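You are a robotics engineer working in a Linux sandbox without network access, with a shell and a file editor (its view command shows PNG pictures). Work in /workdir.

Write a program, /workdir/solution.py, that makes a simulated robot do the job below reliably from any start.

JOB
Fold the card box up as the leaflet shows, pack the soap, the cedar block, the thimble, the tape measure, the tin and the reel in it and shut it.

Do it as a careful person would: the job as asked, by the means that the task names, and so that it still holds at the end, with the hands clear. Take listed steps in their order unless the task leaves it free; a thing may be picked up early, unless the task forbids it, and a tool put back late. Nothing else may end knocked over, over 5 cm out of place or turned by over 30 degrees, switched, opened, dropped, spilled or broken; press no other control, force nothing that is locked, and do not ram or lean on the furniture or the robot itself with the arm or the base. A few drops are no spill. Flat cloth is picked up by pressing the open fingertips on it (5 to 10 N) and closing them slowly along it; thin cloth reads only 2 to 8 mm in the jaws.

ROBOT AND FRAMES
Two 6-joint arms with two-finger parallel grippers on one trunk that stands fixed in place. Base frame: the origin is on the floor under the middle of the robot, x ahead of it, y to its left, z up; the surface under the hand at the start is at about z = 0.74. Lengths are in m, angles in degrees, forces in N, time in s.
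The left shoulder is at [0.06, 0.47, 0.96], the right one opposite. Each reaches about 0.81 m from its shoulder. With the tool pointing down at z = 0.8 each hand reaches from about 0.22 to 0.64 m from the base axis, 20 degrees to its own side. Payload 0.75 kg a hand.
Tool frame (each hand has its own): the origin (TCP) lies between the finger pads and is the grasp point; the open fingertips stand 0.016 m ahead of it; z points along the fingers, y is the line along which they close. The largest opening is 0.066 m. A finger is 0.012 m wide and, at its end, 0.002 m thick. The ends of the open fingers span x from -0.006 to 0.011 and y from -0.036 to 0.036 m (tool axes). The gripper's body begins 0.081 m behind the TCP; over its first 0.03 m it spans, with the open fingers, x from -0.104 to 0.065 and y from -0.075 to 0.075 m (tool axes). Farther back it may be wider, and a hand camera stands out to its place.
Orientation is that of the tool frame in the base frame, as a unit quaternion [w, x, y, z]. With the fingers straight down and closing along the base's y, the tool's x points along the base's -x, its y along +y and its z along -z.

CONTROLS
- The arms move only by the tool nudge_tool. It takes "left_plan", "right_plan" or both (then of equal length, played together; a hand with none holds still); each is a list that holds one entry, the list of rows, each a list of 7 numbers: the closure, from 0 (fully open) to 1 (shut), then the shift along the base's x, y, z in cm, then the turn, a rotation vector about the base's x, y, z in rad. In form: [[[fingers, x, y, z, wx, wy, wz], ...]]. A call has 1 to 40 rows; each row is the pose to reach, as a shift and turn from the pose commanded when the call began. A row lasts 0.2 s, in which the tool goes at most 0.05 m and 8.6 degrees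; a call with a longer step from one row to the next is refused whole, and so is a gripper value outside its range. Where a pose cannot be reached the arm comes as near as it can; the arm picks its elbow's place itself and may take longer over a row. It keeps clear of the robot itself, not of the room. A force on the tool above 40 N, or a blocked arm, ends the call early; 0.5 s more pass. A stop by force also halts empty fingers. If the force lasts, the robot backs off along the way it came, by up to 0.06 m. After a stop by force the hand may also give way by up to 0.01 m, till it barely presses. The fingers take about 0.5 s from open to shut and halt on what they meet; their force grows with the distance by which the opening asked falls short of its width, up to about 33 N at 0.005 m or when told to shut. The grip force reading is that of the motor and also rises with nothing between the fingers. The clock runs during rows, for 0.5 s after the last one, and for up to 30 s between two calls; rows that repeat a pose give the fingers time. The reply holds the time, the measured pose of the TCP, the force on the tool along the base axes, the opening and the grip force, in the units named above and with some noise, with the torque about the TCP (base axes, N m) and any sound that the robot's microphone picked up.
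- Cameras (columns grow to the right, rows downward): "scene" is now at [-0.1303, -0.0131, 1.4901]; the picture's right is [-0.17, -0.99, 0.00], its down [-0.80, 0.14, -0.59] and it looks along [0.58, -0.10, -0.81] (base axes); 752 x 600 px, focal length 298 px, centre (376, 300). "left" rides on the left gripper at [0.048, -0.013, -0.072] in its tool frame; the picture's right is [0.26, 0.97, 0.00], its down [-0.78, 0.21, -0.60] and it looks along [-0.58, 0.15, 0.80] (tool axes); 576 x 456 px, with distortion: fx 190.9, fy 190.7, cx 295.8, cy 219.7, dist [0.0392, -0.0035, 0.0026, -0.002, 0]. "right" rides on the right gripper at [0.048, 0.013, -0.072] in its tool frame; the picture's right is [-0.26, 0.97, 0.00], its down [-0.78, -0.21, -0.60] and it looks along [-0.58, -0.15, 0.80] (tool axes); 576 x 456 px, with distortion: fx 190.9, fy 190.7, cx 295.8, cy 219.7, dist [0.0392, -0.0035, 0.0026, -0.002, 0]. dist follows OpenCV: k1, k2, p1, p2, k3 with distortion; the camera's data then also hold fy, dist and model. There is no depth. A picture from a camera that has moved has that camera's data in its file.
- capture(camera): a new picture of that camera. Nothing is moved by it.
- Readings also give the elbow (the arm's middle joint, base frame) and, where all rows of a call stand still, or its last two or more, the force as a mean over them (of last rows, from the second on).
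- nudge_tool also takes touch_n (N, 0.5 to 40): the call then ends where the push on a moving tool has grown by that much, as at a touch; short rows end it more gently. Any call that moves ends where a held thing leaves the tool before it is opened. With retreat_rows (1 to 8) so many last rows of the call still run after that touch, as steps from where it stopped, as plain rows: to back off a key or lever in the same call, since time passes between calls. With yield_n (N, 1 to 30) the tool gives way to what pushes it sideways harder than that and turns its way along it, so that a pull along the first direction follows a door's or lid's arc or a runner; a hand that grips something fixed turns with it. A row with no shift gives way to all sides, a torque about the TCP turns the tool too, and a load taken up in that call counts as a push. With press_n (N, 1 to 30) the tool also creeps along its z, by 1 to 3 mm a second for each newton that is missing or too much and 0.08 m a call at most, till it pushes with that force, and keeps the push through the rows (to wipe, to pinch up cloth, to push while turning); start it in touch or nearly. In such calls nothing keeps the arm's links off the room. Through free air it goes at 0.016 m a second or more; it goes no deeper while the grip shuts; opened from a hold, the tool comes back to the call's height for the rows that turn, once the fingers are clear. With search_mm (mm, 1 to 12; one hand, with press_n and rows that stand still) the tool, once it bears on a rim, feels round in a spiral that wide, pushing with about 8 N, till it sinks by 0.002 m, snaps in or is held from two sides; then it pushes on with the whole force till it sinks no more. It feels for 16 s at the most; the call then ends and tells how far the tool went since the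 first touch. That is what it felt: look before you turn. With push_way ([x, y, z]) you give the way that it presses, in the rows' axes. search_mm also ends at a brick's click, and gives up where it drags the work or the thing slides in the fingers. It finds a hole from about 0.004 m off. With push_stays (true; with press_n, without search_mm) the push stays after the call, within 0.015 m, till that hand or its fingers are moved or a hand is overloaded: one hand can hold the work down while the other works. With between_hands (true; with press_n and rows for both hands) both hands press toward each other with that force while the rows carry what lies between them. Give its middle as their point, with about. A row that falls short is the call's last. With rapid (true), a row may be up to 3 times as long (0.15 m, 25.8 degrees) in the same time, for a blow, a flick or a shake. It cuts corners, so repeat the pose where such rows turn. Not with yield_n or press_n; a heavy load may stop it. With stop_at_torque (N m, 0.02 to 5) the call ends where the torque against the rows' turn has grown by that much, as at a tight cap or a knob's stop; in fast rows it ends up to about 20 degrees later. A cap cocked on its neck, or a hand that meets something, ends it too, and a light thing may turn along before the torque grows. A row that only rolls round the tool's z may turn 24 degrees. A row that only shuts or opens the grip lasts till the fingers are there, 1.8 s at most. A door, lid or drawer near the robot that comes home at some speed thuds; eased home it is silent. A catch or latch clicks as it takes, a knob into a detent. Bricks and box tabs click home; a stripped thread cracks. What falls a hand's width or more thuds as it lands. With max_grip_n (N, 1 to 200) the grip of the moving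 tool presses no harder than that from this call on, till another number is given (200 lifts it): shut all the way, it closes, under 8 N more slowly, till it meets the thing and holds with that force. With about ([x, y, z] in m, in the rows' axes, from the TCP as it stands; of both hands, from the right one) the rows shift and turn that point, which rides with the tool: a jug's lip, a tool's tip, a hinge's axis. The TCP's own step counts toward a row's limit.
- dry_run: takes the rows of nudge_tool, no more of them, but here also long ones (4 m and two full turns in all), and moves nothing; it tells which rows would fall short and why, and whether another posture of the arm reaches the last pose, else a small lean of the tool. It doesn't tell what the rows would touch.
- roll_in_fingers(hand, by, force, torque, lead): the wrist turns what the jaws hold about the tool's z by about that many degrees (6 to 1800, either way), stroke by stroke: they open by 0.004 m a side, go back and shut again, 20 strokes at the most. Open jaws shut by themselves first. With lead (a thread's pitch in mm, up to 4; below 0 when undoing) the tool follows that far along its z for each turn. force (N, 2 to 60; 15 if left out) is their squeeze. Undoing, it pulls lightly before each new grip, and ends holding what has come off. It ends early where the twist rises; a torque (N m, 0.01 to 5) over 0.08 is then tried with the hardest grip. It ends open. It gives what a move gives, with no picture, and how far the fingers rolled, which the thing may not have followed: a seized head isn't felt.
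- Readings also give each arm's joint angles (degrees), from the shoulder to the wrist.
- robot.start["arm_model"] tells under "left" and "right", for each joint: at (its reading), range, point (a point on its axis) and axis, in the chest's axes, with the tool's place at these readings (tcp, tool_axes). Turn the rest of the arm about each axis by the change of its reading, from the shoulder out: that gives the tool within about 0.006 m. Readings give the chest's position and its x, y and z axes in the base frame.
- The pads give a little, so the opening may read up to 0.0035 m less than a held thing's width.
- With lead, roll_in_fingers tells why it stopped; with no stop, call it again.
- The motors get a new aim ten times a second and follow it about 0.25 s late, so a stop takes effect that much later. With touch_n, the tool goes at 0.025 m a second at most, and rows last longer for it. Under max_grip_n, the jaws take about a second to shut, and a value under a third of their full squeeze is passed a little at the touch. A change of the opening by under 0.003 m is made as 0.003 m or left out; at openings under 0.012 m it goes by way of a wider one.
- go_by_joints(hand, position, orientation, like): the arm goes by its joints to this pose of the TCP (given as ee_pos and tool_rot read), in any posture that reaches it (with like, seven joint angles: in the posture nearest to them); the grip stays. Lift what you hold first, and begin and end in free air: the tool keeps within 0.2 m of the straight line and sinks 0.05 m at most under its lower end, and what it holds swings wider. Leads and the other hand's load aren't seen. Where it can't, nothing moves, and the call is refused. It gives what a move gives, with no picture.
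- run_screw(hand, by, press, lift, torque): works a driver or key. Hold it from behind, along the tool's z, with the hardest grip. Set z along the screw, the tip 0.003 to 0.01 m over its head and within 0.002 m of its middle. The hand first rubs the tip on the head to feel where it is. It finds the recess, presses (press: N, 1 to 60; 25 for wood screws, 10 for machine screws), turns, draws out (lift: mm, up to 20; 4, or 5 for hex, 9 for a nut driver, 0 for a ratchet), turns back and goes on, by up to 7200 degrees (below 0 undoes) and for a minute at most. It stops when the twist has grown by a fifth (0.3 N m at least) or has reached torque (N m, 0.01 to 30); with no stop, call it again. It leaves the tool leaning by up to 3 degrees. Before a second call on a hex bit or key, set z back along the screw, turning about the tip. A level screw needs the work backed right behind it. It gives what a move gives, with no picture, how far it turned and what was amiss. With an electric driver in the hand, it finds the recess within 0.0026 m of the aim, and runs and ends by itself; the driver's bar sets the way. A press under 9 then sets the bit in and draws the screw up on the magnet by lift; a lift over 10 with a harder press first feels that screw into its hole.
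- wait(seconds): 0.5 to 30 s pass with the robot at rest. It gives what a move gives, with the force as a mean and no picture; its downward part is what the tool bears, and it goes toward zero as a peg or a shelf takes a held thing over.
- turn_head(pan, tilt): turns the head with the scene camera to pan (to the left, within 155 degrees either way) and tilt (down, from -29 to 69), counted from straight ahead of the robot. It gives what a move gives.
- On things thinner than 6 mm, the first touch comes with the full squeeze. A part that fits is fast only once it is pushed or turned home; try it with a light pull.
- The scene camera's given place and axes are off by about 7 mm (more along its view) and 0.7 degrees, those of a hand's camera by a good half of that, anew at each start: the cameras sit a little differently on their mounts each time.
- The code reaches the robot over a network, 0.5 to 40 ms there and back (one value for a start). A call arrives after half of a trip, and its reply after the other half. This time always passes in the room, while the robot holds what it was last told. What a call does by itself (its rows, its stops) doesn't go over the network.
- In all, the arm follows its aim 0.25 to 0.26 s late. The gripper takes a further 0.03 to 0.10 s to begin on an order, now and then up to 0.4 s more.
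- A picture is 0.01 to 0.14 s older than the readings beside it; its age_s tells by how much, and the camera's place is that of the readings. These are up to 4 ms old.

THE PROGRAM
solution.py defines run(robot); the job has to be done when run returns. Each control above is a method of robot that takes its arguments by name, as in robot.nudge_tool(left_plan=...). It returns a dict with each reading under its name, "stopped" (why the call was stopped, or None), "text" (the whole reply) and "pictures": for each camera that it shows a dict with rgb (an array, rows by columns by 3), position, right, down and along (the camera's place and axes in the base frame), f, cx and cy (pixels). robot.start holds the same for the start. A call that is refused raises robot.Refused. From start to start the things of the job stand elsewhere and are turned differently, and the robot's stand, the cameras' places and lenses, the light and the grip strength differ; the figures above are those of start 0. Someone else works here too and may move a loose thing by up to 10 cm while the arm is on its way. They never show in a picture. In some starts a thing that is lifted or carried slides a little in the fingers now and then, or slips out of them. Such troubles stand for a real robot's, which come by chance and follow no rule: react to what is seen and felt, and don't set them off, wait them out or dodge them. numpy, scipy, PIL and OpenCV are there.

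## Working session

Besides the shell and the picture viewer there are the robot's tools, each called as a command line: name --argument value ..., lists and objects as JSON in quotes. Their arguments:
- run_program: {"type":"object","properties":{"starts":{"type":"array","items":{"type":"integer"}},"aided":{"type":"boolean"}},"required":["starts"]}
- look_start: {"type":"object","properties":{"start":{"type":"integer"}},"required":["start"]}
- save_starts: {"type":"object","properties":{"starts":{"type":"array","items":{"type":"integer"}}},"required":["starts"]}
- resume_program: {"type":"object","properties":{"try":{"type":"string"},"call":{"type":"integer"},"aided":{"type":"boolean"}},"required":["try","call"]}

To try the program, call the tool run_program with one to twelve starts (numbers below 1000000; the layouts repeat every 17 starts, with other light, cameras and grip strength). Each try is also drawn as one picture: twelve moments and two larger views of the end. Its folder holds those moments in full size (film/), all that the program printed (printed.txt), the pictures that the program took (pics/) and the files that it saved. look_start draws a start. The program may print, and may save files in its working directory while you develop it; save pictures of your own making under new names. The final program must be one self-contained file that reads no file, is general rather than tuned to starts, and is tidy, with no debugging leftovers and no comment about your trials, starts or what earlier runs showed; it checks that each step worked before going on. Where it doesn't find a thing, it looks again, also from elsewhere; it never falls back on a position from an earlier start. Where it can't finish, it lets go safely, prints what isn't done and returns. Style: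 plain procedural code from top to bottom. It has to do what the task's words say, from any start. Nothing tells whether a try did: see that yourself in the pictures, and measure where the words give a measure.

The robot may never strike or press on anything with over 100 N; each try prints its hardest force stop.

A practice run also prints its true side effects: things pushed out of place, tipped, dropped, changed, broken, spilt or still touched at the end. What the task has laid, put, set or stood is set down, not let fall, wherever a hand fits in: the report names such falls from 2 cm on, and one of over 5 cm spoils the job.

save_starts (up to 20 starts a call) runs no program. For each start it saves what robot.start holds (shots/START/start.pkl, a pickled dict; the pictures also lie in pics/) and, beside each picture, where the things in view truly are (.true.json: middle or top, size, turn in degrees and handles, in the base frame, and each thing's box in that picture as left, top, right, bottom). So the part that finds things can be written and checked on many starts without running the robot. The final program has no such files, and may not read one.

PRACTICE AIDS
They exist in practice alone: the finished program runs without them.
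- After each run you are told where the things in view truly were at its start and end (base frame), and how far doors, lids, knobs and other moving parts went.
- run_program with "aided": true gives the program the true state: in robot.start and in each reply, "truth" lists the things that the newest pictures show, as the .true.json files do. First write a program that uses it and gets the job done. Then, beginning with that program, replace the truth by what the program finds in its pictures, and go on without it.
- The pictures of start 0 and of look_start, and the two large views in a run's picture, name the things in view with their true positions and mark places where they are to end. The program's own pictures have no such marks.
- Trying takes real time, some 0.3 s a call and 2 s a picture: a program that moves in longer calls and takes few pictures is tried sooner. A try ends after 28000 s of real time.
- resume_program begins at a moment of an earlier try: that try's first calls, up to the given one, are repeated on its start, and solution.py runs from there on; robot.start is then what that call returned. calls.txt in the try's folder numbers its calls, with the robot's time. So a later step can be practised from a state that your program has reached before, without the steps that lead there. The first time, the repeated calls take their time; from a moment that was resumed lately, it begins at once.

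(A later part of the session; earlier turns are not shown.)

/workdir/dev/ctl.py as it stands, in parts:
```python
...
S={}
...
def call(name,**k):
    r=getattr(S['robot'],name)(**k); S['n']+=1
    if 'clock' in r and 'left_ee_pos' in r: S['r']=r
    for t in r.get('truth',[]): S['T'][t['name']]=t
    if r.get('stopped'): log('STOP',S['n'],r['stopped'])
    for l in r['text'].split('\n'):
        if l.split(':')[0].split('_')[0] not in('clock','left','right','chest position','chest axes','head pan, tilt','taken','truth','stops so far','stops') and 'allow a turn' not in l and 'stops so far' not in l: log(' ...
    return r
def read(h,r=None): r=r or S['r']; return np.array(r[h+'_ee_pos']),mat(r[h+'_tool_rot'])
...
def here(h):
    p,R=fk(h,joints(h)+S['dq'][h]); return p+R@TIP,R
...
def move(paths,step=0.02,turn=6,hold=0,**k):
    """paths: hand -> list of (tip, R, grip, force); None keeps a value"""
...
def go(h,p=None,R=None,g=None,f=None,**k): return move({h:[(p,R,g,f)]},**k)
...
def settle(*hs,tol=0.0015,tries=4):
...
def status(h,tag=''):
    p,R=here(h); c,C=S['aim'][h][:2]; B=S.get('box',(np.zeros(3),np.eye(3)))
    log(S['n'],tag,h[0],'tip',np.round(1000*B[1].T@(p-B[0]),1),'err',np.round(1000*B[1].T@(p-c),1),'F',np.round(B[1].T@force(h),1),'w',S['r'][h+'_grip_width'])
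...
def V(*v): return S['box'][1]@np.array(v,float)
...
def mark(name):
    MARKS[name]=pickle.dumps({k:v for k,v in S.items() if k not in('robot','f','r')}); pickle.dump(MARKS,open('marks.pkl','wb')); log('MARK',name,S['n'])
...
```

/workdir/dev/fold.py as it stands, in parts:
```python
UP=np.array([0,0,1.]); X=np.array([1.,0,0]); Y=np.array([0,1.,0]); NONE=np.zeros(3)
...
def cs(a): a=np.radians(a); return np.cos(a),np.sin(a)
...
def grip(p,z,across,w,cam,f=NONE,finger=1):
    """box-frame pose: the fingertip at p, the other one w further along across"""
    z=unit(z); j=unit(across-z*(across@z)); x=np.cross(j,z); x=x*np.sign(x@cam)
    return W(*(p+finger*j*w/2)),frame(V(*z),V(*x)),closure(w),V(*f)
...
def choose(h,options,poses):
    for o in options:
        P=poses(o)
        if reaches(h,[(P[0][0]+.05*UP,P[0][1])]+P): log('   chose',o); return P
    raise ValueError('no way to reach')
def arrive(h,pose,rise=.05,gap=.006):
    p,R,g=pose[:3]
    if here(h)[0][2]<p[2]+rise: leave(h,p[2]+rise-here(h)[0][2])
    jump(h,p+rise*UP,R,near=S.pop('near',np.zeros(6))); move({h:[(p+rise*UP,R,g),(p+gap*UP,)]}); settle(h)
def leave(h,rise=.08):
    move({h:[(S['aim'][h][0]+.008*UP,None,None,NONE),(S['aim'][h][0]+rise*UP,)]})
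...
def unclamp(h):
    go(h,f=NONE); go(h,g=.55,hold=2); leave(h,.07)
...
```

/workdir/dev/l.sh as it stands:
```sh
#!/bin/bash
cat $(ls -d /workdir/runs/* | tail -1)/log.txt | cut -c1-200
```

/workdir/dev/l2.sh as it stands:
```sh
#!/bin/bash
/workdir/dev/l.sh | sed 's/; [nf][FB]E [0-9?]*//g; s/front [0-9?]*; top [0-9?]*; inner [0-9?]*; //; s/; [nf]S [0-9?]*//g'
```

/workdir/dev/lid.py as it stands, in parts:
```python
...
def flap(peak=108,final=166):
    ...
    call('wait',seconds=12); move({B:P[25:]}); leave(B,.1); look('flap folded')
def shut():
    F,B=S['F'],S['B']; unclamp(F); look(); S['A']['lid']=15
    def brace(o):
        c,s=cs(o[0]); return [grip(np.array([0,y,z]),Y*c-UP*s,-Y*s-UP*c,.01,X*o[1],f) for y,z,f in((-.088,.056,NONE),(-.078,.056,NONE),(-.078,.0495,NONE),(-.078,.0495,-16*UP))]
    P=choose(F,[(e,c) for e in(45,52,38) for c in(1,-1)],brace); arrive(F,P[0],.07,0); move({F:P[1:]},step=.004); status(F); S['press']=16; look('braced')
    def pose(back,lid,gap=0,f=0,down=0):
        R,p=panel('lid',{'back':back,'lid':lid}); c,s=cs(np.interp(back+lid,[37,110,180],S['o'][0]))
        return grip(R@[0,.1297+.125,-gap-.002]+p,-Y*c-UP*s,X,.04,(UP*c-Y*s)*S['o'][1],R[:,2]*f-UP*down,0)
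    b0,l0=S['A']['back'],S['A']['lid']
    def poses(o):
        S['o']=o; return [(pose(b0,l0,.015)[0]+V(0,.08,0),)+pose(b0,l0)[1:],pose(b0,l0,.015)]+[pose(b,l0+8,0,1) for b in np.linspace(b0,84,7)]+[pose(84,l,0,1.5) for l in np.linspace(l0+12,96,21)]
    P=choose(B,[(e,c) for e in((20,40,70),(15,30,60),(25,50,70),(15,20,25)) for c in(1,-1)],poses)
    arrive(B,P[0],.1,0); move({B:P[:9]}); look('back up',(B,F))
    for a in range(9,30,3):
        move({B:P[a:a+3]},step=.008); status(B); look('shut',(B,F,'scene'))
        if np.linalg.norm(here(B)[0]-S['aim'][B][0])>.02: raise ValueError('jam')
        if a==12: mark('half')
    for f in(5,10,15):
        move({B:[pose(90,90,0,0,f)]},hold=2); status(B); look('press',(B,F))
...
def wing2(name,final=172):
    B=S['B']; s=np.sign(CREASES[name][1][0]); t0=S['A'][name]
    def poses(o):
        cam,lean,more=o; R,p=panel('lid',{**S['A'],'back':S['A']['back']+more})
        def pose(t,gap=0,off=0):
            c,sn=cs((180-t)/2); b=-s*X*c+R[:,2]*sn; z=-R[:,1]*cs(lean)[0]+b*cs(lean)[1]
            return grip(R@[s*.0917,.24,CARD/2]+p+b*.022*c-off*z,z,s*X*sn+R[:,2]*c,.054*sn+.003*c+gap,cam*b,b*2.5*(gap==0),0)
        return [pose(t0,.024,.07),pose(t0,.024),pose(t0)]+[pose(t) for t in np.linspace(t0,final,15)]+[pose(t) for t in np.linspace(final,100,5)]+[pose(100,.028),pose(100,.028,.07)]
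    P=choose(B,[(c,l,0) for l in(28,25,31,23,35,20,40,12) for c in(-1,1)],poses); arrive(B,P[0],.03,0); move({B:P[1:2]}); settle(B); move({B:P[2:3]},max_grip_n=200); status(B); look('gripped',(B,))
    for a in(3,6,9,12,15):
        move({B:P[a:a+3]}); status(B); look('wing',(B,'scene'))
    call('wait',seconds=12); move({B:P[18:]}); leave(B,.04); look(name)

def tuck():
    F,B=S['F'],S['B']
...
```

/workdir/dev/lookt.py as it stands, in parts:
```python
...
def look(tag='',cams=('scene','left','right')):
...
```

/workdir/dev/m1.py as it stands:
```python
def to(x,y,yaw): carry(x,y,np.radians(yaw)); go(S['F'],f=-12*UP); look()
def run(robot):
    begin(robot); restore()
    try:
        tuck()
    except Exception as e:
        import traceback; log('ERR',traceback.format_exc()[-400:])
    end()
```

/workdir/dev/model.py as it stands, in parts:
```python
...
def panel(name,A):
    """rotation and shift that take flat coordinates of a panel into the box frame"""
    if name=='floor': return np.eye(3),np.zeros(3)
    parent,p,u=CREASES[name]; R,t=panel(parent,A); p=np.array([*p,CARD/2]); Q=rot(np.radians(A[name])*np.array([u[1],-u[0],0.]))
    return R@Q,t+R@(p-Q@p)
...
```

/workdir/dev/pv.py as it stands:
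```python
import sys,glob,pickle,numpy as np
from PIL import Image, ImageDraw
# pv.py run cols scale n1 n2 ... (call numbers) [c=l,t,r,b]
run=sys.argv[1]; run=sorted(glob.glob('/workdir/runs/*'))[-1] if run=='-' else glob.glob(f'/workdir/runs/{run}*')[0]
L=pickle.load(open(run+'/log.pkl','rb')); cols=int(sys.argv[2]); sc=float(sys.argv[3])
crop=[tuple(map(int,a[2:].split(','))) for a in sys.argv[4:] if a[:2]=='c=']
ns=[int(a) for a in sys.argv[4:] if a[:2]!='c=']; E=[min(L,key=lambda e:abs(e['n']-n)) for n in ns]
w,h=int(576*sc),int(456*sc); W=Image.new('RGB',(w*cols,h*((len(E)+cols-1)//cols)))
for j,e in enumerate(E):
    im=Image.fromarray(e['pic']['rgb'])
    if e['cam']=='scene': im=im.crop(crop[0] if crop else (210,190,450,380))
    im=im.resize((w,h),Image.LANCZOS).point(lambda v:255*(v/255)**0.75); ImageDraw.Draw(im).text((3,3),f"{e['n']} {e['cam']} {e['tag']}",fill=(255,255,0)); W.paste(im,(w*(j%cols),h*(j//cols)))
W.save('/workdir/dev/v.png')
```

```bash
cd /workdir/dev; ./l2.sh | grep -v ' tip '
```

```text
478  | back 45; lid 13?; flap -13; nW 92?; fW 89 | 0.4052 0.0320 163.7 0.741 0
   chose (-1, 28, 0)
489 gripped | back 46; lid 13; flap -13; nW 92?; fW 91 | 0.4055 0.0328 163.9 0.742 0
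492 wing | back 47; lid 13; flap -13; nW 92?; fW 102 | 0.4048 0.0320 163.2 0.742 0
495 wing | back 46; lid 14; flap -13; nW 92?; fW 110 | 0.4039 0.0313 162.7 0.742 0
498 wing | back 46; lid 14; flap -13; nW 92?; fW 126 | 0.4035 0.0308 162.3 0.742 0
STOP 499 stopped in row 3 (right hand): the held thing left the tool; the commanded pose is now the measured one
   ! 499 stopped in row 3 (right hand): the held thing left the tool; the commanded pose is now the measured one
501 wing | back 46; lid 14; flap -13; nW 92?; fW 143 | 0.4031 0.0304 162.2 0.742 0
STOP 502 stopped in row 3 (right hand): the held thing left the tool; the commanded pose is now the measured one
   ! 502 stopped in row 3 (right hand): the held thing left the tool; the commanded pose is now the measured one
504 wing | back 46?; lid 13; flap -13; nW 92?; fW 169 | 0.4028 0.0307 162.2 0.744 2
510 far wing | back 45; lid 13?; flap -13; nW 92?; fW 95 | 0.4026 0.0320 162.9 0.742 1
517  | back 45; lid 13?; flap -13; nW 92?; fW 95 | 0.4321 0.0302 164.6 0.742 0
   chose (-1, 35, 0)
523 gripped | back 46; lid 13; flap -13; nW 102; fW 95? | 0.4321 0.0305 164.8 0.742 0
526 wing | back 46; lid 13; flap -13; nW 109; fW 95? | 0.4321 0.0306 164.7 0.742 0
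529 wing | back 47; lid 13; flap -13; nW 120; fW 95? | 0.4327 0.0309 165.0 0.741 0
532 wing | back 46; lid 13; flap -13; nW 132; fW 95? | 0.4337 0.0319 165.6 0.741 0
535 wing | back 46; lid 12; flap -13; nW 148; fW 95? | 0.4339 0.0320 165.8 0.741 0
538 wing | back 44; lid 12; flap -13; nW 164; fW 95? | 0.4341 0.0327 166.0 0.741 0
544 near wing | back 45; lid 12; flap -13; nW 99; fW 95? | 0.4342 0.0329 166.2 0.742 0
553  | back 44; lid 12; flap -13; nW 99; fW 95? | 0.4060 0.0300 169.9 0.742 0
MARK wings 553
   chose (-1, 10, 35)
561 gripped | back 45; lid 13; flap -13; nW 99; fW 95? | 0.4057 0.0300 169.8 0.742 0
564 flap | back 38; lid 14; flap 18; nW 99; fW 95? | 0.4050 0.0291 169.4 0.742 0
567 flap | back 22; lid 14; flap 59; nW 99; fW 95 | 0.4050 0.0292 169.5 0.742 0
570 flap | back 12; lid 13; flap 103; nW 99; fW 95 | 0.4052 0.0297 169.6 0.742 0
578 flap bent | back 26; lid 13; flap 61; nW 99; fW 95 | 0.4050 0.0297 169.4 0.742 0
MARK flap1 578
   chose 0
585 raised | back 65; lid 20; flap 61; nW 99; fW 95 | 0.4050 0.0291 169.4 0.742 0
588 flap | back 64; lid 21; flap 69; nW 99; fW 95 | 0.4050 0.0294 169.4 0.741 0
591 flap | back 63; lid 24; flap 87; nW 99; fW 95 | 0.4050 0.0293 169.4 0.741 0
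594 flap | back 60; lid 29; flap 103; nW 99; fW 95? | 0.4050 0.0292 169.5 0.741 0
597 flap | back 59; lid 30; flap 128; nW 99; fW 95? | 0.4049 0.0295 169.4 0.741 0
600 flap | back 56; lid 32; flap 154; nW 99; fW 95? | 0.4049 0.0295 169.4 0.741 0
606 flap folded | back 27; lid 32?; flap 93; nW 99?; fW 95? | 0.4050 0.0298 169.5 0.742 0
MARK flap 606
612  | back 25; lid 32?; flap 93; nW 99?; fW 95? | 0.4049 0.0280 169.9 0.741 0
   chose (45, 1)
621 braced | back 25?; lid 15?; flap 93; nW 99?; fW 95? | 0.4049 0.0280 169.9 0.742 0
   chose ((20, 40, 70), 1)
630 back up | back 82; lid 26; flap 93; nW 98; fW 95 | 0.4049 0.0280 169.9 0.742 0
634 shut | back 89; lid 27; flap 93; nW 98; fW 95 | 0.4049 0.0279 169.9 0.742 0
638 shut | back 91; lid 34; flap 93; nW 98; fW 95 | 0.4050 0.0280 170.0 0.742 0
MARK half 638
642 shut | back 91; lid 44; flap 93; nW 98; fW 95 | 0.4050 0.0280 170.0 0.742 0
646 shut | back 90; lid 55; flap 92; nW 98; fW 95 | 0.4050 0.0281 170.0 0.742 0
650 shut | back 90; lid 66; flap 92; nW 98; fW 95 | 0.4050 0.0282 170.1 0.741 0
654 shut | back 91; lid 74; flap 92; nW 98; fW 95 | 0.4050 0.0283 169.9 0.742 1
658 shut | back 91; lid 74; flap 95; nW 98; fW 95 | 0.4065 0.0291 169.9 0.753 8
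ERR ('wings'); flap(); flap2(); mark('flap'); shut()
                                                                                                                                    ~~~~^^
  File "solution.py", line 417, in shut
    if np.linalg.norm(here(B)[0]-S['aim'][B][0])>.02: raise ValueError('jam')
                                                      ^^^^^^^^^^^^^^^^^^^^^^^
ValueError: jam
```

```bash
cd /workdir/dev
python3 - <<'E'
s=open('lid.py').read()
s+='''
def tuck():
    F,B=S['F'],S['B']
    def pose(lid,f=1.5,down=0):
        R,p=panel('lid',{'back':88,'lid':lid}); c,s=cs(np.interp(88+lid,[37,110,180],S['o'][0]))
        return grip(R@[0,.1297+.125,-.002]+p,-Y*c-UP*s,X,.04,(UP*c-Y*s)*S['o'][1],R[:,2]*f-UP*down,0)
    move({B:[pose(l) for l in np.linspace(40,62,6)]}); look('62',(B,F))
    c,s=cs(45); finger=lambda y,z:grip(np.array([0,y,z]),Y*c-UP*s,-Y*s-UP*c,.03,X)
    move({F:[finger(-.08,.058),finger(-.068,.058)]},step=.004); settle(F); status(F)
    for l in(68,74,78,82):
        move({B:[pose(l,2.5)]},step=.005); status(B); look('in',(B,F))
    move({F:[finger(-.11,.06)]},step=.01)
    for l,d in((86,0),(92,0),(92,4),(92,9),(92,15)):
        move({B:[pose(l,2.5,d)]},step=.005,hold=2); status(B); look('press',(B,F))
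    mark('pressed'); call('wait',seconds=10); leave(B,.08); look('shut'); leave(F); call('wait',seconds=10); look('end')
'''
open('lid.py','w').write(s)
s=open('m1.py').read()
import re
s=re.sub(r"        look\(\); wing2.*","        tuck()",s)
open('m1.py','w').write(s)
E
python3 rs.py 059 half; ./mk.sh st.py ctl.py model.py lookt.py fold.py lid.py m1.py
```

```text
059_start7 638
```

resume_program --try "059_start7" --call 638 --aided true

```text
start 7: the program ran to its end; ended at 793 s after 17 calls; force stops 0; side effects: care box front is still touched; care box lid is still touched; care box flap is still touched; picture: runs/060_start7/film.png
truly, at the start (base frame, m): card box middle [0.451, 0.01, 0.741], turned -174.0 degrees; soap middle [0.57, 0.316, 0.75], turned -145.0 degrees; card box inside top [0.451, 0.009, 0.743], turned -174.0 degrees; cedar block middle [0.404, -0.362, 0.749], turned -159.0 degrees; thimble middle [0.612, -0.432, 0.751], turned -69.0 degrees; tape measure middle [0.283, -0.286, 0.748], turned -47.0 degrees; tin middle [0.456, 0.268, 0.749], turned 136.0 degrees; reel middle [0.378, 0.354, 0.752], turned -112.0 degrees; card box inner wall middle [0.434, 0.17, 0.741], turned to 0.0 degrees (shut 90.0, open 0.0); card box wall top middle [0.437, 0.143, 0.741], turned to -0.0 degrees (shut 90.0, open 0.0); card box front wall middle [0.44, 0.116, 0.741], turned to -0.0 degrees (shut 90.0, open 0.0); card box right front ear middle [0.32, 0.104, 0.741], turned to -0.0 degrees (shut 90.0, open 0.0); card box right side middle [0.331, -0.003, 0.741], turned to 0.0 degrees (shut 90.0, open 0.0); card box left front ear middle [0.559, 0.13, 0.741], turned to -0.0 degrees (shut 90.0, open 0.0); card box right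 back ear middle [0.343, -0.107, 0.741], turned to 0.0 degrees (shut 90.0, open 0.0); card box left side middle [0.571, 0.024, 0.741], turned to 0.0 degrees (shut 90.0, open 0.0)
truly, at the end (base frame, m): card box middle [0.438, 0.067, 0.742], turned 171.0 degrees; soap middle [0.57, 0.316, 0.75], turned -145.0 degrees; card box inside top [0.438, 0.065, 0.743], turned 171.0 degrees; cedar block middle [0.404, -0.362, 0.749], turned -159.0 degrees; tape measure middle [0.283, -0.286, 0.748], turned -47.0 degrees; reel middle [0.378, 0.354, 0.752], turned -112.0 degrees; card box wall top middle [0.45, 0.144, 0.79], turned to 80.1 degrees (shut 90.0, open 0.0); card box front wall middle [0.45, 0.147, 0.766], turned to 89.9 degrees (shut 90.0, open 0.0); card box inner wall middle [0.449, 0.14, 0.767], turned to 98.9 degrees (shut 90.0, open 0.0); card box lid middle [0.436, 0.056, 0.82], turned to 65.9 degrees (shut 90.0, open 0.0); card box lid flap middle [0.448, 0.129, 0.831], turned to 102.2 degrees (shut 90.0, open 0.0); card box right lid wing middle [0.349, 0.08, 0.805], turned to 97.7 degrees (shut 90.0, open 0.0); card box left lid wing middle [0.526, 0.052, 0.805], turned to 96.8 degrees (shut 90.0, open 0.0); card box right side middle [0.342, 0.081, 0.766], turned to 90.1 degrees (shut 90.0, open 0.0); card box back wall middle [0.425, -0.014, 0.766], turned to 90.6 degrees (shut 90.0, open 0.0); card box left side middle [0.534, 0.052, 0.766], turned to 88.7 degrees (shut 90.0, open 0.0)
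truly, parts that move: card box inner wall turns from 90 (shut) to 0 (open) degrees: 0 at the start, 0 to 99 on the way, 98.9 at the end; card box wall top turns from 90 (shut) to 0 (open) degrees: -0 at the start, -0 to 80.1 on the way, 80.1 at the end; card box front wall turns from 90 (shut) to 0 (open) degrees: -0 at the start, -0 to 90.1 on the way, 89.9 at the end; card box right front ear turns from 90 (shut) to 0 (open) degrees: -0 at the start, -0 to -0 on the way, -0 at the end; card box right side turns from 90 (shut) to 0 (open) degrees: 0 at the start, 0 to 91.1 on the way, 90.1 at the end; card box left front ear turns from 90 (shut) to 0 (open) degrees: -0 at the start, -0 to -0 on the way, -0 at the end; card box right back ear turns from 90 (shut) to 0 (open) degrees: 0 at the start, 0 to 94.4 on the way, 94.4 at the end; card box left side turns from 90 (shut) to 0 (open) degrees: 0 at the start, 0 to 88.7 on the way, 88.7 at the end
```

```bash
cd /workdir/dev; ./l2.sh
```

```text
641 62 | back 91; lid 56; flap 76; nW 98; fW 97 | 0.4179 0.0390 170.0 0.766 17
646  l tip [ -0.8 -79.1  47.6] err [-0.8 -0.5  0.2] F [-0.   0.8  0.6] w 0.03
647  r tip [  2.8 -30.6 108.3] err [ 2.8 -1.   4.6] F [3.5 6.1 3.4] w 0.04
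649 in | back 90; lid 60; flap 77; nW 98; fW 97 | 0.4241 0.0468 170.2 0.741 0
650  r tip [  2.4 -35.6 100.9] err [ 2.4 -1.   9.2] F [3.6 8.4 6.3] w 0.0403
652 in | back 90; lid 64; flap 100; nW 98; fW 97 | 0.4304 0.0562 170.5 0.741 0
653  r tip [  1.3 -38.7  98.3] err [ 1.3 -1.4 15. ] F [ 5.2 11.6 10.5] w 0.0407
655 in | back 90; lid 66; flap 102; nW 98; fW 97 | 0.4378 0.0668 171.3 0.742 0
ERR ^^^^^^^^^^^^^^^^^^^^^
  File "solution.py", line 105, in move
    q=wanted(h,cur[h][0]+t*(nxt[h][0]-cur[h][0]),rot(t*w)@cur[h][1],S['q'][h])
  File "solution.py", line 62, in wanted
    if q is None: raise ValueError(f'out of reach {h} {p} {R[:,2]}')
                  ^^^^^^^^^^^^^^^^^^^^^^^^^^^^^^^^^^^^^^^^^^^^^^^^^^
ValueError: out of reach right [0.4419 0.1025 0.8169] [ 0.0645  0.4131 -0.9084]
```

```bash
cd /workdir/dev; python3 pv.py 060 3 0.8 640 641 648 649 654 655; sed -n 636,642p ../runs/060_start7/calls.txt;  sed -n 636,642p ../runs/059_start7/calls.txt
```

```text
636 781.4 s capture
637 781.4 s capture
638 781.4 s capture
639 783.1 s nudge_tool
640 783.1 s capture
641 783.1 s capture
642 785.7 s nudge_tool
636 780.6 s capture
637 780.6 s capture
638 780.7 s capture
639 781.8 s nudge_tool
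640 781.8 s capture
641 781.8 s capture
642 781.8 s capture
```

View /workdir/dev/v.png

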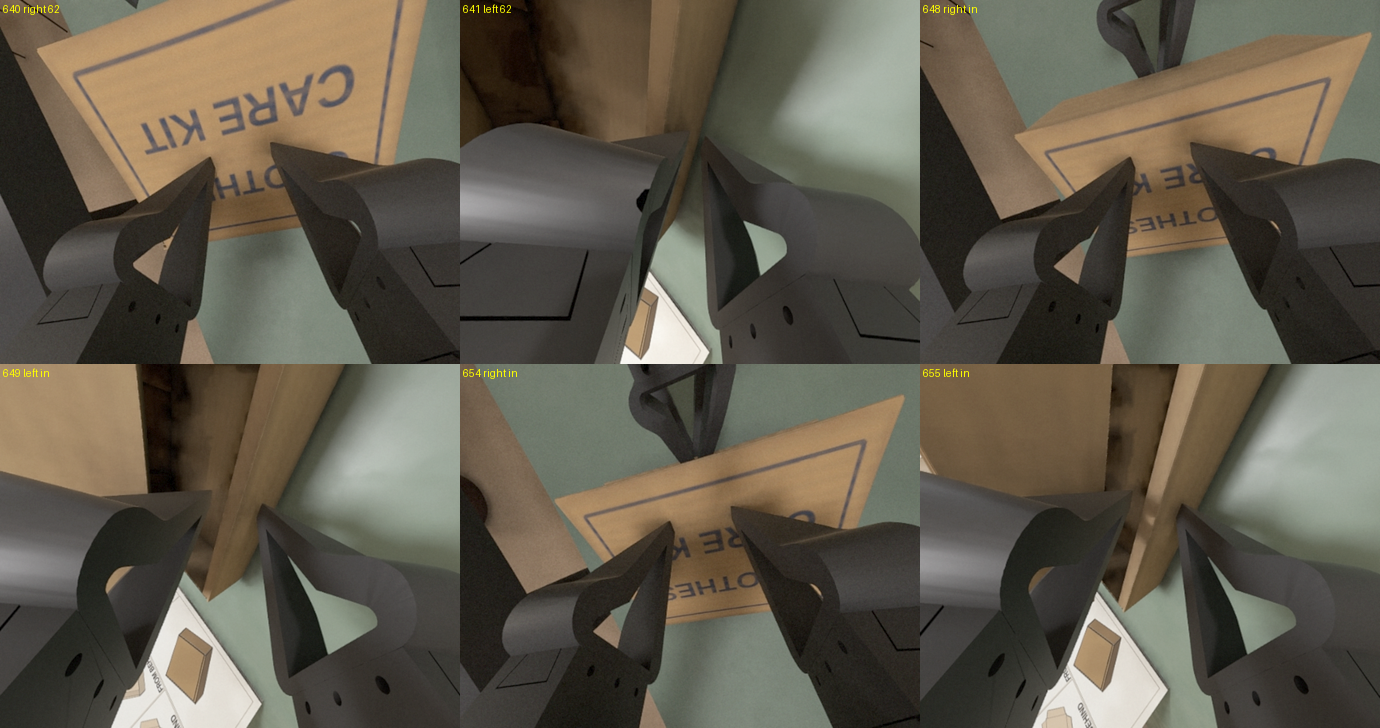

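```bash
cd /workdir/dev; python3 - <<'E'
s=open('lid.py').read()
s=s[:s.index('def tuck')]
i=s.index('def shut():'); j=s.index('def wing2')
s=s[:i]+s[j:]+'''def shut():
    F,B=S['F'],S['B']; unclamp(F); look(); S['A']['lid']=15
    def brace(o):
        c,s=cs(o[0]); return [grip(np.array([0,y,z]),Y*c-UP*s,-Y*s-UP*c,.01,X*o[1],f) for y,z,f in((-.088,.056,NONE),(-.076,.056,NONE),(-.076,.0495,NONE),(-.076,.0495,-16*UP))]
    P=choose(F,[(e,c) for e in(45,52,38) for c in(1,-1)],brace); arrive(F,P[0],.07,0); move({F:P[1:]},step=.004); status(F); S['press']=16; look('braced')
    def pose(back,lid,r=.135,gap=0,f=0,down=0):
        R,p=panel('lid',{'back':back,'lid':lid}); c,s=cs(np.interp(back+lid,[37,110,180],S['o'][0]))
        return grip(R@[0,.1297+r,-gap-.002]+p,-Y*c-UP*s,X,.04,(UP*c-Y*s)*S['o'][1],R[:,2]*f-UP*down,0)
    b0,l0=S['A']['back'],S['A']['lid']
    def poses(o):
        S['o']=o; return [(pose(b0,l0,gap=.015)[0]+V(0,.08,0),)+pose(b0,l0)[1:],pose(b0,l0,gap=.015)]+[pose(b,l0+8,f=1) for b in np.linspace(b0,84,7)]+[pose(84,l,np.interp(l,[30,85],[.135,.095]),f=1.5) for l in np.linspace(l0+12,86,21)]
    P=choose(B,[(e,c) for e in((20,40,70),(15,30,60),(25,50,70),(15,20,25)) for c in(1,-1)],poses)
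    arrive(B,P[0],.1,0); move({B:P[:9]}); look('back up',(B,F))
    for a in range(9,30,3):
        move({B:P[a:a+3]},step=.008); status(B); look('shut',(B,F,'scene'))
        if np.linalg.norm(here(B)[0]-S['aim'][B][0])>.02: raise ValueError('jam')
    mark('in')
    for r,d in((.095,2),(.105,2),(.115,5),(.115,10),(.115,16)):
        move({B:[pose(90,90,r,0,1,d)]},step=.004,hold=2); status(B); look('press',(B,F))
    mark('pressed'); call('wait',seconds=10); leave(B,.08); look('shut'); leave(F); call('wait',seconds=10); look('end')
'''
open('lid.py','w').write(s)
s=open('m1.py').read().replace('tuck()','shut()')
open('m1.py','w').write(s)
E
python3 rs.py 059 flap; ./mk.sh st.py ctl.py model.py lookt.py fold.py lid.py m1.py
```

```text
059_start7 606
```

resume_program --try "059_start7" --call 606 --aided true

```text
start 7: the program ran to its end; ended at 793 s after 61 calls; force stops 1, the hardest at 40 N; side effects: care box front is still touched; care box roll is still touched; care box lid is still touched; care box flap is still touched; picture: runs/061_start7/film.png
truly, at the start (base frame, m): card box middle [0.451, 0.01, 0.741], turned -174.0 degrees; soap middle [0.57, 0.316, 0.75], turned -145.0 degrees; card box inside top [0.451, 0.009, 0.743], turned -174.0 degrees; cedar block middle [0.404, -0.362, 0.749], turned -159.0 degrees; thimble middle [0.612, -0.432, 0.751], turned -69.0 degrees; tape measure middle [0.283, -0.286, 0.748], turned -47.0 degrees; tin middle [0.456, 0.268, 0.749], turned 136.0 degrees; reel middle [0.378, 0.354, 0.752], turned -112.0 degrees; card box inner wall middle [0.434, 0.17, 0.741], turned to 0.0 degrees (shut 90.0, open 0.0); card box wall top middle [0.437, 0.143, 0.741], turned to -0.0 degrees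 (shut 90.0, open 0.0); card box front wall middle [0.44, 0.116, 0.741], turned to -0.0 degrees (shut 90.0, open 0.0); card box right front ear middle [0.32, 0.104, 0.741], turned to -0.0 degrees (shut 90.0, open 0.0); card box right side middle [0.331, -0.003, 0.741], turned to 0.0 degrees (shut 90.0, open 0.0); card box left front ear middle [0.559, 0.13, 0.741], turned to -0.0 degrees (shut 90.0, open 0.0); card box right back ear middle [0.343, -0.107, 0.741], turned to 0.0 degrees (shut 90.0, open 0.0); card box left side middle [0.571, 0.024, 0.741], turned to 0.0 degrees (shut 90.0, open 0.0)
truly, at the end (base frame, m): card box middle [0.433, 0.05, 0.741], turned 173.0 degrees; soap middle [0.57, 0.316, 0.75], turned -145.0 degrees; cedar block middle [0.404, -0.362, 0.749], turned -159.0 degrees; tape measure middle [0.283, -0.286, 0.748], turned -47.0 degrees; tin middle [0.514, 0.256, 0.749], turned 136.0 degrees; reel middle [0.378, 0.354, 0.752], turned -112.0 degrees; card box wall top middle [0.443, 0.127, 0.789], turned to 94.0 degrees (shut 90.0, open 0.0); card box lid flap middle [0.442, 0.119, 0.812], turned to 96.3 degrees (shut 90.0, open 0.0); card box lid middle [0.433, 0.043, 0.81], turned to 73.1 degrees (shut 90.0, open 0.0); card box front wall middle [0.443, 0.131, 0.766], turned to 90.5 degrees (shut 90.0, open 0.0); card box inner wall middle [0.442, 0.123, 0.765], turned to 85.1 degrees (shut 90.0, open 0.0); card box left lid wing middle [0.523, 0.04, 0.793], turned to 96.8 degrees (shut 90.0, open 0.0); card box right lid wing middle [0.345, 0.062, 0.794], turned to 97.7 degrees (shut 90.0, open 0.0); card box back wall middle [0.423, -0.031, 0.766], turned to 91.2 degrees (shut 90.0, open 0.0); card box left side middle [0.529, 0.038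, 0.766], turned to 89.7 degrees (shut 90.0, open 0.0); card box right side middle [0.338, 0.062, 0.766], turned to 89.9 degrees (shut 90.0, open 0.0)
truly, parts that move: card box inner wall turns from 90 (shut) to 0 (open) degrees: 0 at the start, 0 to 98.9 on the way, 85.1 at the end; card box wall top turns from 90 (shut) to 0 (open) degrees: -0 at the start, -0 to 94 on the way, 94 at the end; card box front wall turns from 90 (shut) to 0 (open) degrees: -0 at the start, -0 to 90.6 on the way, 90.5 at the end; card box right front ear turns from 90 (shut) to 0 (open) degrees: -0 at the start, -0 to 89.6 on the way, 89.6 at the end; card box right side turns from 90 (shut) to 0 (open) degrees: 0 at the start, 0 to 91.1 on the way, 89.9 at the end; card box left front ear turns from 90 (shut) to 0 (open) degrees: -0 at the start, -0 to -0 on the way, -0 at the end; card box right back ear turns from 90 (shut) to 0 (open) degrees: 0 at the start, 0 to 88.2 on the way, 86.7 at the end; card box left side turns from 90 (shut) to 0 (open) degrees: 0 at the start, 0 to 89.8 on the way, 89.7 at the end
```

```bash
cd /workdir/dev; ./l2.sh
```

```text
612  | back 27; lid 32?; flap 90; nW 98; fW 95? | 0.4059 0.0229 169.2 0.741 0
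   chose (45, 1)
616  l tip [ -2.1 -79.6  46.1] err [-2.1 -0.1  0.1] F [ 2.1 -1.  16.9] w 0.0122
619 braced | back 27?; lid 15?; flap 90; nW 98?; fW 95? | 0.4063 0.0221 169.1 0.741 0
   chose ((20, 40, 70), 1)
627 back up | back 83; lid 24; flap 90; nW 98; fW 97 | 0.4064 0.0220 169.1 0.742 0
628  r tip [ -0.   31.1 169.4] err [-0.2  1.6 -0.1] F [0.5 1.8 0.8] w 0.04
631 shut | back 89; lid 25; flap 90; nW 98; fW 97 | 0.4065 0.0224 169.0 0.741 0
632  r tip [ -0.8  17.  155.1] err [-0.9  1.1  1. ] F [1.8 3.1 1.7] w 0.04
635 shut | back 91; lid 32; flap 90; nW 98; fW 97 | 0.4064 0.0223 169.1 0.741 0
636  r tip [ -0.7   4.9 138.3] err [-0.8 -0.1  1. ] F [2.  3.5 1.9] w 0.04
639 shut | back 91; lid 41; flap 90; nW 98; fW 97 | 0.4063 0.0222 169.0 0.741 0
640  r tip [ -0.6  -3.  121.3] err [-0.5 -0.5  1.4] F [1.  3.2 2.2] w 0.04
643 shut | back 90; lid 50; flap 90; nW 98; fW 97 | 0.4063 0.0223 169.0 0.741 0
644  r tip [ -0.7  -7.6 104.9] err [-0.7 -1.2  2.5] F [2.2 2.8 2.1] w 0.04
647 shut | back 90; lid 58; flap 90; nW 98; fW 97 | 0.4065 0.0222 169.0 0.741 0
648  r tip [-0.9 -7.2 87.8] err [-1.1  0.3  2.5] F [2.4 3.6 1.6] w 0.04
651 shut | back 90; lid 67; flap 90; nW 98; fW 97 | 0.4065 0.0223 169.1 0.741 0
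652  r tip [-1.4 -7.9 79. ] err [-1.5 -1.7  9.6] F [4.3 6.9 6.8] w 0.0403
655 shut | back 90; lid 72; flap 91; nW 98; fW 97 | 0.4065 0.0223 169.0 0.741 0
MARK in 655
656  r tip [ -5.5 -14.4  76.3] err [-5.5 -0.9 23.1] F [ 6.8 18.2 21.8] w 0.0411
658 press | back 91; lid 73; flap 95; nW 98; fW 97 | 0.4109 0.0268 170.0 0.741 0
659  r tip [ -9.5 -19.1  76.3] err [-9.5  4.4 23.1] F [ 8.2 25.2 24.6] w 0.0414
661 press | back 92; lid 73; flap 96; nW 98; fW 97 | 0.4191 0.0348 171.4 0.741 0
STOP 662 stopped in row 4 (right hand): the force on the tool passed its limit at 40 N (the readings are from after the stop); the commanded pose is now the measured one
   ! 662 stopped in row 4 (right hand): the force on the tool passed its limit at 40 N (the readings are from after the stop); the commanded pose is now the measured one
662  r tip [ -7.2 -15.3  76.8] err [0. 0. 0.] F [-1.6 -3.3  4.5] w 0.04
664 press | back 91; lid 73; flap 95; nW 98; fW 97 | 0.4254 0.0409 171.9 0.741 0
665  r tip [-12.7 -28.   79.2] err [-12.7   5.5  26. ] F [ 5.1 18.4 22.4] w 0.0407
667 press | back 91; lid 73; flap 96; nW 98; fW 97 | 0.4332 0.0501 173.1 0.741 0
ERR ^^^^^^^^^^^^^^^^^^^^^^^^^^^^^^^^^^^^^^^
  File "solution.py", line 67, in command
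    if np.any(c<LIMITS[:,0]+.02) or np.any(c>LIMITS[:,1]-.02): raise ValueError(f'joint limit {h} {np.degrees(c)}')
                                                               ^^^^^^^^^^^^^^^^^^^^^^^^^^^^^^^^^^^^^^^^^^^^^^^^^^^^
ValueError: joint limit right [ 53.0711  72.3919  20.8882   6.9791  72.6695 146.3586]
```

```bash
cd /workdir/dev
python3 - <<'E'
s=open('lid.py').read()
i=s.index("    for a in range(9,30,3):\n        move({B:P[a:a+3]},step=.008)")
s=s[:i]+'''    move({B:P[9:24]},step=.008); status(B); look('shut',(B,F,'scene'))
    c,s=cs(40); finger=lambda y,z:grip(np.array([0,y,z]),Y*c-UP*s,-Y*s-UP*c,0,X)
    go(F,f=NONE); move({F:[finger(-.095,.066)]},step=.006,hold=2); look('free',(B,F))
    move({B:[pose(86,68,.11,f=1.5)]},step=.004); look('68',(B,F))
    move({F:[finger(-.08,.064),finger(-.067,.064)]},step=.003); settle(F); status(F); look('steered',(B,F))
    for l in(73,77,81):
        move({B:[pose(86,l,.11,f=1.5)]},step=.003); status(B); status(F); look('in',(B,F))
    move({F:[finger(-.11,.066)]},step=.01)
    mark('in')
    for l,d in((86,0),(92,0),(94,4),(94,9),(94,15)):
        move({B:[pose(86,l,.11,0,1,d)]},step=.004,hold=2); status(B); look('press',(B,F))
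        if np.linalg.norm(here(B)[0]-S['aim'][B][0])>.02: raise ValueError('jam')
    mark('pressed'); call('wait',seconds=10); leave(B,.08); look('shut'); leave(F); call('wait',seconds=10); look('end')
'''
s=s.replace("[.135,.095]","[.135,.105]")
open('lid.py','w').write(s)
E
./mk.sh st.py ctl.py model.py lookt.py fold.py lid.py m1.py
```

```text
(no output)
```

resume_program --try "059_start7" --call 606 --aided true

```text
start 7: the program ran to its end; ended at 798 s after 53 calls; force stops 0; side effects: care box lid is still touched; picture: runs/062_start7/film.png
truly, at the start (base frame, m): card box middle [0.451, 0.01, 0.741], turned -174.0 degrees; soap middle [0.57, 0.316, 0.75], turned -145.0 degrees; card box inside top [0.451, 0.009, 0.743], turned -174.0 degrees; cedar block middle [0.404, -0.362, 0.749], turned -159.0 degrees; thimble middle [0.612, -0.432, 0.751], turned -69.0 degrees; tape measure middle [0.283, -0.286, 0.748], turned -47.0 degrees; tin middle [0.456, 0.268, 0.749], turned 136.0 degrees; reel middle [0.378, 0.354, 0.752], turned -112.0 degrees; card box inner wall middle [0.434, 0.17, 0.741], turned to 0.0 degrees (shut 90.0, open 0.0); card box wall top middle [0.437, 0.143, 0.741], turned to -0.0 degrees (shut 90.0, open 0.0); card box front wall middle [0.44, 0.116, 0.741], turned to -0.0 degrees (shut 90.0, open 0.0); card box right front ear middle [0.32, 0.104, 0.741], turned to -0.0 degrees (shut 90.0, open 0.0); card box right side middle [0.331, -0.003, 0.741], turned to 0.0 degrees (shut 90.0, open 0.0); card box left front ear middle [0.559, 0.13, 0.741], turned to -0.0 degrees (shut 90.0, open 0.0); card box right back ear middle [0.343, -0.107, 0.741], turned to 0.0 degrees (shut 90.0, open 0.0);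 card box left side middle [0.571, 0.024, 0.741], turned to 0.0 degrees (shut 90.0, open 0.0)
truly, at the end (base frame, m): soap middle [0.57, 0.316, 0.75], turned -145.0 degrees; cedar block middle [0.404, -0.362, 0.749], turned -159.0 degrees; tape measure middle [0.283, -0.286, 0.748], turned -47.0 degrees; tin middle [0.514, 0.256, 0.749], turned 136.0 degrees; reel middle [0.378, 0.354, 0.752], turned -112.0 degrees; card box lid middle [0.422, 0.047, 0.81], turned to 73.9 degrees (shut 90.0, open 0.0); card box lid flap middle [0.436, 0.125, 0.812], turned to 89.4 degrees (shut 90.0, open 0.0); card box wall top middle [0.437, 0.131, 0.79], turned to 82.8 degrees (shut 90.0, open 0.0); card box front wall middle [0.438, 0.135, 0.766], turned to 89.4 degrees (shut 90.0, open 0.0); card box inner wall middle [0.437, 0.128, 0.767], turned to 96.3 degrees (shut 90.0, open 0.0); card box right lid wing middle [0.335, 0.071, 0.793], turned to 97.7 degrees (shut 90.0, open 0.0); card box left lid wing middle [0.512, 0.039, 0.793], turned to 96.8 degrees (shut 90.0, open 0.0); card box back wall middle [0.409, -0.026, 0.766], turned to 90.5 degrees (shut 90.0, open 0.0); card box right side middle [0.328, 0.071, 0.766], turned to 90.1 degrees (shut 90.0, open 0.0); leaflet middle [0.773, -0.03, 0.873], turned -98.0 degrees
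truly, parts that move: card box inner wall turns from 90 (shut) to 0 (open) degrees: 0 at the start, 0 to 98.9 on the way, 96.3 at the end; card box wall top turns from 90 (shut) to 0 (open) degrees: -0 at the start, -0 to 82.8 on the way, 82.8 at the end; card box front wall turns from 90 (shut) to 0 (open) degrees: -0 at the start, -0 to 89.5 on the way, 89.4 at the end; card box right front ear turns from 90 (shut) to 0 (open) degrees: -0 at the start, -0 to 89.6 on the way, 89.6 at the end; card box right side turns from 90 (shut) to 0 (open) degrees: 0 at the start, 0 to 90.1 on the way, 90.1 at the end; card box left front ear turns from 90 (shut) to 0 (open) degrees: -0 at the start, -0 to -0 on the way, -0 at the end; card box right back ear turns from 90 (shut) to 0 (open) degrees: 0 at the start, 0 to 86.7 on the way, 86.7 at the end; card box left side turns from 90 (shut) to 0 (open) degrees: 0 at the start, 0 to 88.8 on the way, 88.8 at the end
```

```bash
cd /workdir/dev; ./l2.sh
```

```text
612  | back 27; lid 32?; flap 90; nW 98; fW 95? | 0.4060 0.0227 169.4 0.741 0
   chose (45, 1)
618  l tip [ -0.4 -79.7  45.6] err [-0.4 -0.2 -0.4] F [ 1.1  0.2 18. ] w 0.0126
621 braced | back 27?; lid 15?; flap 90; nW 98?; fW 95? | 0.4060 0.0228 169.4 0.741 0
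   chose ((20, 40, 70), 1)
629 back up | back 84; lid 24; flap 90; nW 98; fW 97 | 0.4061 0.0227 169.4 0.742 0
630  r tip [ -0.  -14.2 108. ] err [-0.1 -1.3  2.4] F [2.4 3.2 1.4] w 0.04
633 shut | back 90; lid 59; flap 90; nW 98; fW 97 | 0.4061 0.0229 169.5 0.741 0
637 free | back 90; lid 60; flap 90; nW 98; fW 97 | 0.4060 0.0215 169.5 0.742 0
640 68 | back 90; lid 61; flap 90; nW 98; fW 97 | 0.4060 0.0215 169.4 0.741 0
641  l tip [ -0.2 -66.8  64.5] err [-0.2  0.2  0.5] F [ 2.4 -0.7  0.9] w 0.0
643 steered | back 90; lid 61; flap 90; nW 98; fW 97 | 0.4061 0.0219 169.5 0.742 0
644  r tip [ -1.5 -18.5  98.4] err [-1.5 -1.9  6.1] F [2.6 6.6 5.3] w 0.0403
644  l tip [ -1.3 -67.7  62.4] err [-1.2 -1.2 -1.6] F [ 0.8 -2.2 -1.7] w 0.0
646 in | back 90; lid 64; flap 92; nW 98; fW 97 | 0.4073 0.0240 169.8 0.741 0
647  r tip [ -2.3 -21.9  97.3] err [-2.3 -2.6 12.2] F [2.6 7.  8.3] w 0.0403
647  l tip [ -2.3 -68.5  59.9] err [-2.7 -4.2 -4.1] F [ 0.5 -3.1 -4.2] w 0.0
649 in | back 90; lid 64; flap 96; nW 98; fW 97 | 0.4099 0.0291 170.0 0.741 0
650  r tip [ -2.6 -25.1  89.8] err [-2.6 -3.6 12. ] F [1.6 3.5 6.8] w 0.04
650  l tip [ -1.3 -63.2  58.6] err [-3.1 -4.4 -5.4] F [-0.2 -1.6 -2.6] w 0.0
652 in | back 90; lid 69; flap 116; nW 98; fW 97 | 0.4128 0.0354 170.3 0.741 0
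MARK in 653
654  r tip [ -3.3 -25.9  79.2] err [-3.3 -2.3 10.9] F [3.5 6.2 5.5] w 0.0403
656 press | back 90; lid 74; flap 90; nW 98; fW 97 | 0.4169 0.0430 170.3 0.741 0
657  r tip [ -5.6 -30.3  79. ] err [-5.6 -5.4 22.1] F [ 3.5  8.9 12.9] w 0.0403
659 press | back 90; lid 74; flap 89; nW 98; fW 97 | 0.4232 0.0541 169.7 0.741 0
ERR Traceback (most recent call last):
  File "solution.py", line 445, in run
    shut()
    ~~~~^^
  File "solution.py", line 439, in shut
    if np.linalg.norm(here(B)[0]-S['aim'][B][0])>.02: raise ValueError('jam')
                                                      ^^^^^^^^^^^^^^^^^^^^^^^
ValueError: jam
```

```bash
cd /workdir/dev; python3 - <<'E'
s=open('lid.py').read()
i=s.index("    go(F,f=NONE); move({F:[finger(-.095,.066)]}")
j=s.index("    mark('in')")
s=s[:i]+'''    go(F,f=NONE); move({F:[finger(-.1,.064)]},step=.006,hold=2); look('free',(B,F))
    move({B:[pose(86,78,.11,f=2)]},step=.004); status(B); look('landed',(B,F)); mark('landed')
    move({F:[finger(-.08,.063),finger(-.066,.063)[:3]+(V(0,1.5,0),)]},step=.003); status(F); look('steered',(B,F))
    for l in(81,83):
        move({B:[pose(86,l,.11,f=2)]},step=.003); status(B); status(F); look('in',(B,F))
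    move({F:[finger(-.11,.066)]},step=.01)
'''+s[j:]
open('lid.py','w').write(s)
E
./mk.sh st.py ctl.py model.py lookt.py fold.py lid.py m1.py
```

```text
(no output)
```

resume_program --try "059_start7" --call 606 --aided true

```text
start 7: the program ran to its end; ended at 821 s after 64 calls; force stops 0; side effects: care box lid is still touched; picture: runs/063_start7/film.png
truly, at the start (base frame, m): card box middle [0.451, 0.01, 0.741], turned -174.0 degrees; soap middle [0.57, 0.316, 0.75], turned -145.0 degrees; card box inside top [0.451, 0.009, 0.743], turned -174.0 degrees; cedar block middle [0.404, -0.362, 0.749], turned -159.0 degrees; thimble middle [0.612, -0.432, 0.751], turned -69.0 degrees; tape measure middle [0.283, -0.286, 0.748], turned -47.0 degrees; tin middle [0.456, 0.268, 0.749], turned 136.0 degrees; reel middle [0.378, 0.354, 0.752], turned -112.0 degrees; card box inner wall middle [0.434, 0.17, 0.741], turned to 0.0 degrees (shut 90.0, open 0.0); card box wall top middle [0.437, 0.143, 0.741], turned to -0.0 degrees (shut 90.0, open 0.0); card box front wall middle [0.44, 0.116, 0.741], turned to -0.0 degrees (shut 90.0, open 0.0); card box right front ear middle [0.32, 0.104, 0.741], turned to -0.0 degrees (shut 90.0, open 0.0); card box right side middle [0.331, -0.003, 0.741], turned to 0.0 degrees (shut 90.0, open 0.0); card box left front ear middle [0.559, 0.13, 0.741], turned to -0.0 degrees (shut 90.0, open 0.0); card box right back ear middle [0.343, -0.107, 0.741], turned to 0.0 degrees (shut 90.0, open 0.0); card box left side middle [0.571, 0.024, 0.741], turned to 0.0 degrees (shut 90.0, open 0.0)
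truly, at the end (base frame, m): card box middle [0.405, 0.013, 0.741], turned 170.0 degrees; soap middle [0.57, 0.316, 0.75], turned -145.0 degrees; card box inside top [0.405, 0.011, 0.743], turned 170.0 degrees; cedar block middle [0.404, -0.362, 0.749], turned -159.0 degrees; thimble middle [0.612, -0.432, 0.751], turned -69.0 degrees; tape measure middle [0.283, -0.286, 0.748], turned -47.0 degrees; tin middle [0.514, 0.256, 0.749], turned 136.0 degrees; reel middle [0.378, 0.354, 0.752], turned -112.0 degrees; card box lid flap middle [0.413, 0.058, 0.865], turned to 89.8 degrees (shut 90.0, open 0.0); card box lid middle [0.4, -0.014, 0.835], turned to 61.6 degrees (shut 90.0, open 0.0); card box right lid wing middle [0.314, 0.015, 0.822], turned to 97.6 degrees (shut 90.0, open 0.0); card box wall top middle [0.419, 0.09, 0.79], turned to 81.7 degrees (shut 90.0, open 0.0); card box inner wall middle [0.418, 0.087, 0.767], turned to 97.4 degrees (shut 90.0, open 0.0); card box front wall middle [0.419, 0.094, 0.766], turned to 89.5 degrees (shut 90.0, open 0.0); card box left side middle [0.5, -0.004, 0.766], turned to 89.6 degrees (shut 90.0, open 0.0); card box right side middle [0.31, 0.03, 0.766], turned to 90.1 degrees (shut 90.0, open 0.0)
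truly, parts that move: card box inner wall turns from 90 (shut) to 0 (open) degrees: 0 at the start, 0 to 98.9 on the way, 97.4 at the end; card box wall top turns from 90 (shut) to 0 (open) degrees: -0 at the start, -0 to 81.7 on the way, 81.7 at the end; card box front wall turns from 90 (shut) to 0 (open) degrees: -0 at the start, -0 to 90.5 on the way, 89.5 at the end; card box right front ear turns from 90 (shut) to 0 (open) degrees: -0 at the start, -0 to 89.7 on the way, 89.7 at the end; card box right side turns from 90 (shut) to 0 (open) degrees: 0 at the start, 0 to 90.1 on the way, 90.1 at the end; card box left front ear turns from 90 (shut) to 0 (open) degrees: -0 at the start, -0 to -0 on the way, -0 at the end; card box right back ear turns from 90 (shut) to 0 (open) degrees: 0 at the start, 0 to 86.7 on the way, 86.7 at the end; card box left side turns from 90 (shut) to 0 (open) degrees: 0 at the start, 0 to 89.6 on the way, 89.6 at the end
```

```bash
cd /workdir/dev; ./l2.sh
```

```text
612  | back 27; lid 32?; flap 90; nW 98; fW 95? | 0.4068 0.0238 169.7 0.741 0
   chose (45, 1)
616  l tip [ -1.2 -79.7  46.1] err [-1.2 -0.2  0.1] F [ 2.8 -0.8 18.6] w 0.0122
619 braced | back 27?; lid 15?; flap 90; nW 98?; fW 95? | 0.4068 0.0237 169.7 0.741 0
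   chose ((20, 40, 70), 1)
624 back up | back 83; lid 24; flap 90; nW 98; fW 97 | 0.4068 0.0240 169.7 0.742 0
625  r tip [  1.4 -12.5 109.2] err [1.4 0.  3.6] F [1.4 3.4 1.7] w 0.04
628 shut | back 90; lid 58; flap 90; nW 98; fW 97 | 0.4069 0.0240 169.8 0.741 0
632 free | back 90; lid 58; flap 90; nW 98; fW 97 | 0.4071 0.0230 169.6 0.741 0
633  r tip [  1.7 -21.4  84.8] err [ 1.7 -1.5  1.5] F [1.9 3.5 1.6] w 0.04
635 landed | back 90; lid 72; flap 90; nW 98; fW 97 | 0.4071 0.0229 169.5 0.741 0
MARK landed 635
636  l tip [ -1.  -65.8  64.9] err [-1.   0.2  1.9] F [ 2.6 -1.9  0.8] w 0.0
638 steered | back 90; lid 72; flap 106; nW 98; fW 97 | 0.4071 0.0229 169.5 0.741 0
639  r tip [ -0.6 -21.3  78.2] err [-0.6  0.2  0.5] F [3.4 4.8 3.2] w 0.04
639  l tip [ -0.4 -64.5  64.9] err [-0.4  1.6  1.9] F [ 2.4 -2.6  0.3] w 0.0
641 in | back 90; lid 76; flap 107; nW 98; fW 97 | 0.4081 0.0199 169.4 0.741 0
642  r tip [  0.7 -22.9  74.3] err [ 0.7 -0.4  0.3] F [1.9 4.6 1.9] w 0.04
642  l tip [  1.2 -67.1  64.9] err [-0.5  1.7  1.9] F [ 1.9 -2.   0.1] w 0.0
644 in | back 90; lid 78; flap 102; nW 98; fW 97 | 0.4083 0.0176 169.6 0.741 0
MARK in 645
646  r tip [  0.8 -25.7  70.7] err [ 0.8 -2.1  2.3] F [1.4 3.1 2. ] w 0.04
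648 press | back 90; lid 80; flap 96; nW 98; fW 97 | 0.4083 0.0176 169.7 0.741 0
649  r tip [  0.3 -26.3  59.2] err [ 0.3 -1.4  2.3] F [1.8 3.6 1.3] w 0.04
651 press | back 90; lid 86; flap 93; nW 98; fW 97 | 0.4082 0.0174 169.6 0.741 0
652  r tip [  0.3 -23.3  48.8] err [ 0.3  1.9 -4.3] F [0.9 2.9 2. ] w 0.04
654 press | back 90; lid 92; flap 90; nW 98; fW 97 | 0.4081 0.0150 169.6 0.741 0
655  r tip [  1.7 -23.   48.5] err [ 1.7  2.1 -4.6] F [-2.1 -5.9  4.9] w 0.04
657 press | back 90; lid 93; flap 89; nW 98; fW 97 | 0.4063 0.0130 169.7 0.741 0
658  r tip [  1.2 -22.5  48.4] err [ 1.2  2.6 -4.7] F [-2.5 -4.9  8.5] w 0.04
660 press | back 89; lid 94; flap 87; nW 98; fW 97 | 0.4054 0.0112 169.8 0.741 0
MARK pressed 660
665 shut | back 82; lid 63; flap 90; nW 98; fW 97 | 0.4050 0.0130 170.0 0.741 0
670 end | back 81; lid 62; flap 90; nW 98; fW 97 | 0.4051 0.0132 170.1 0.741 0
```

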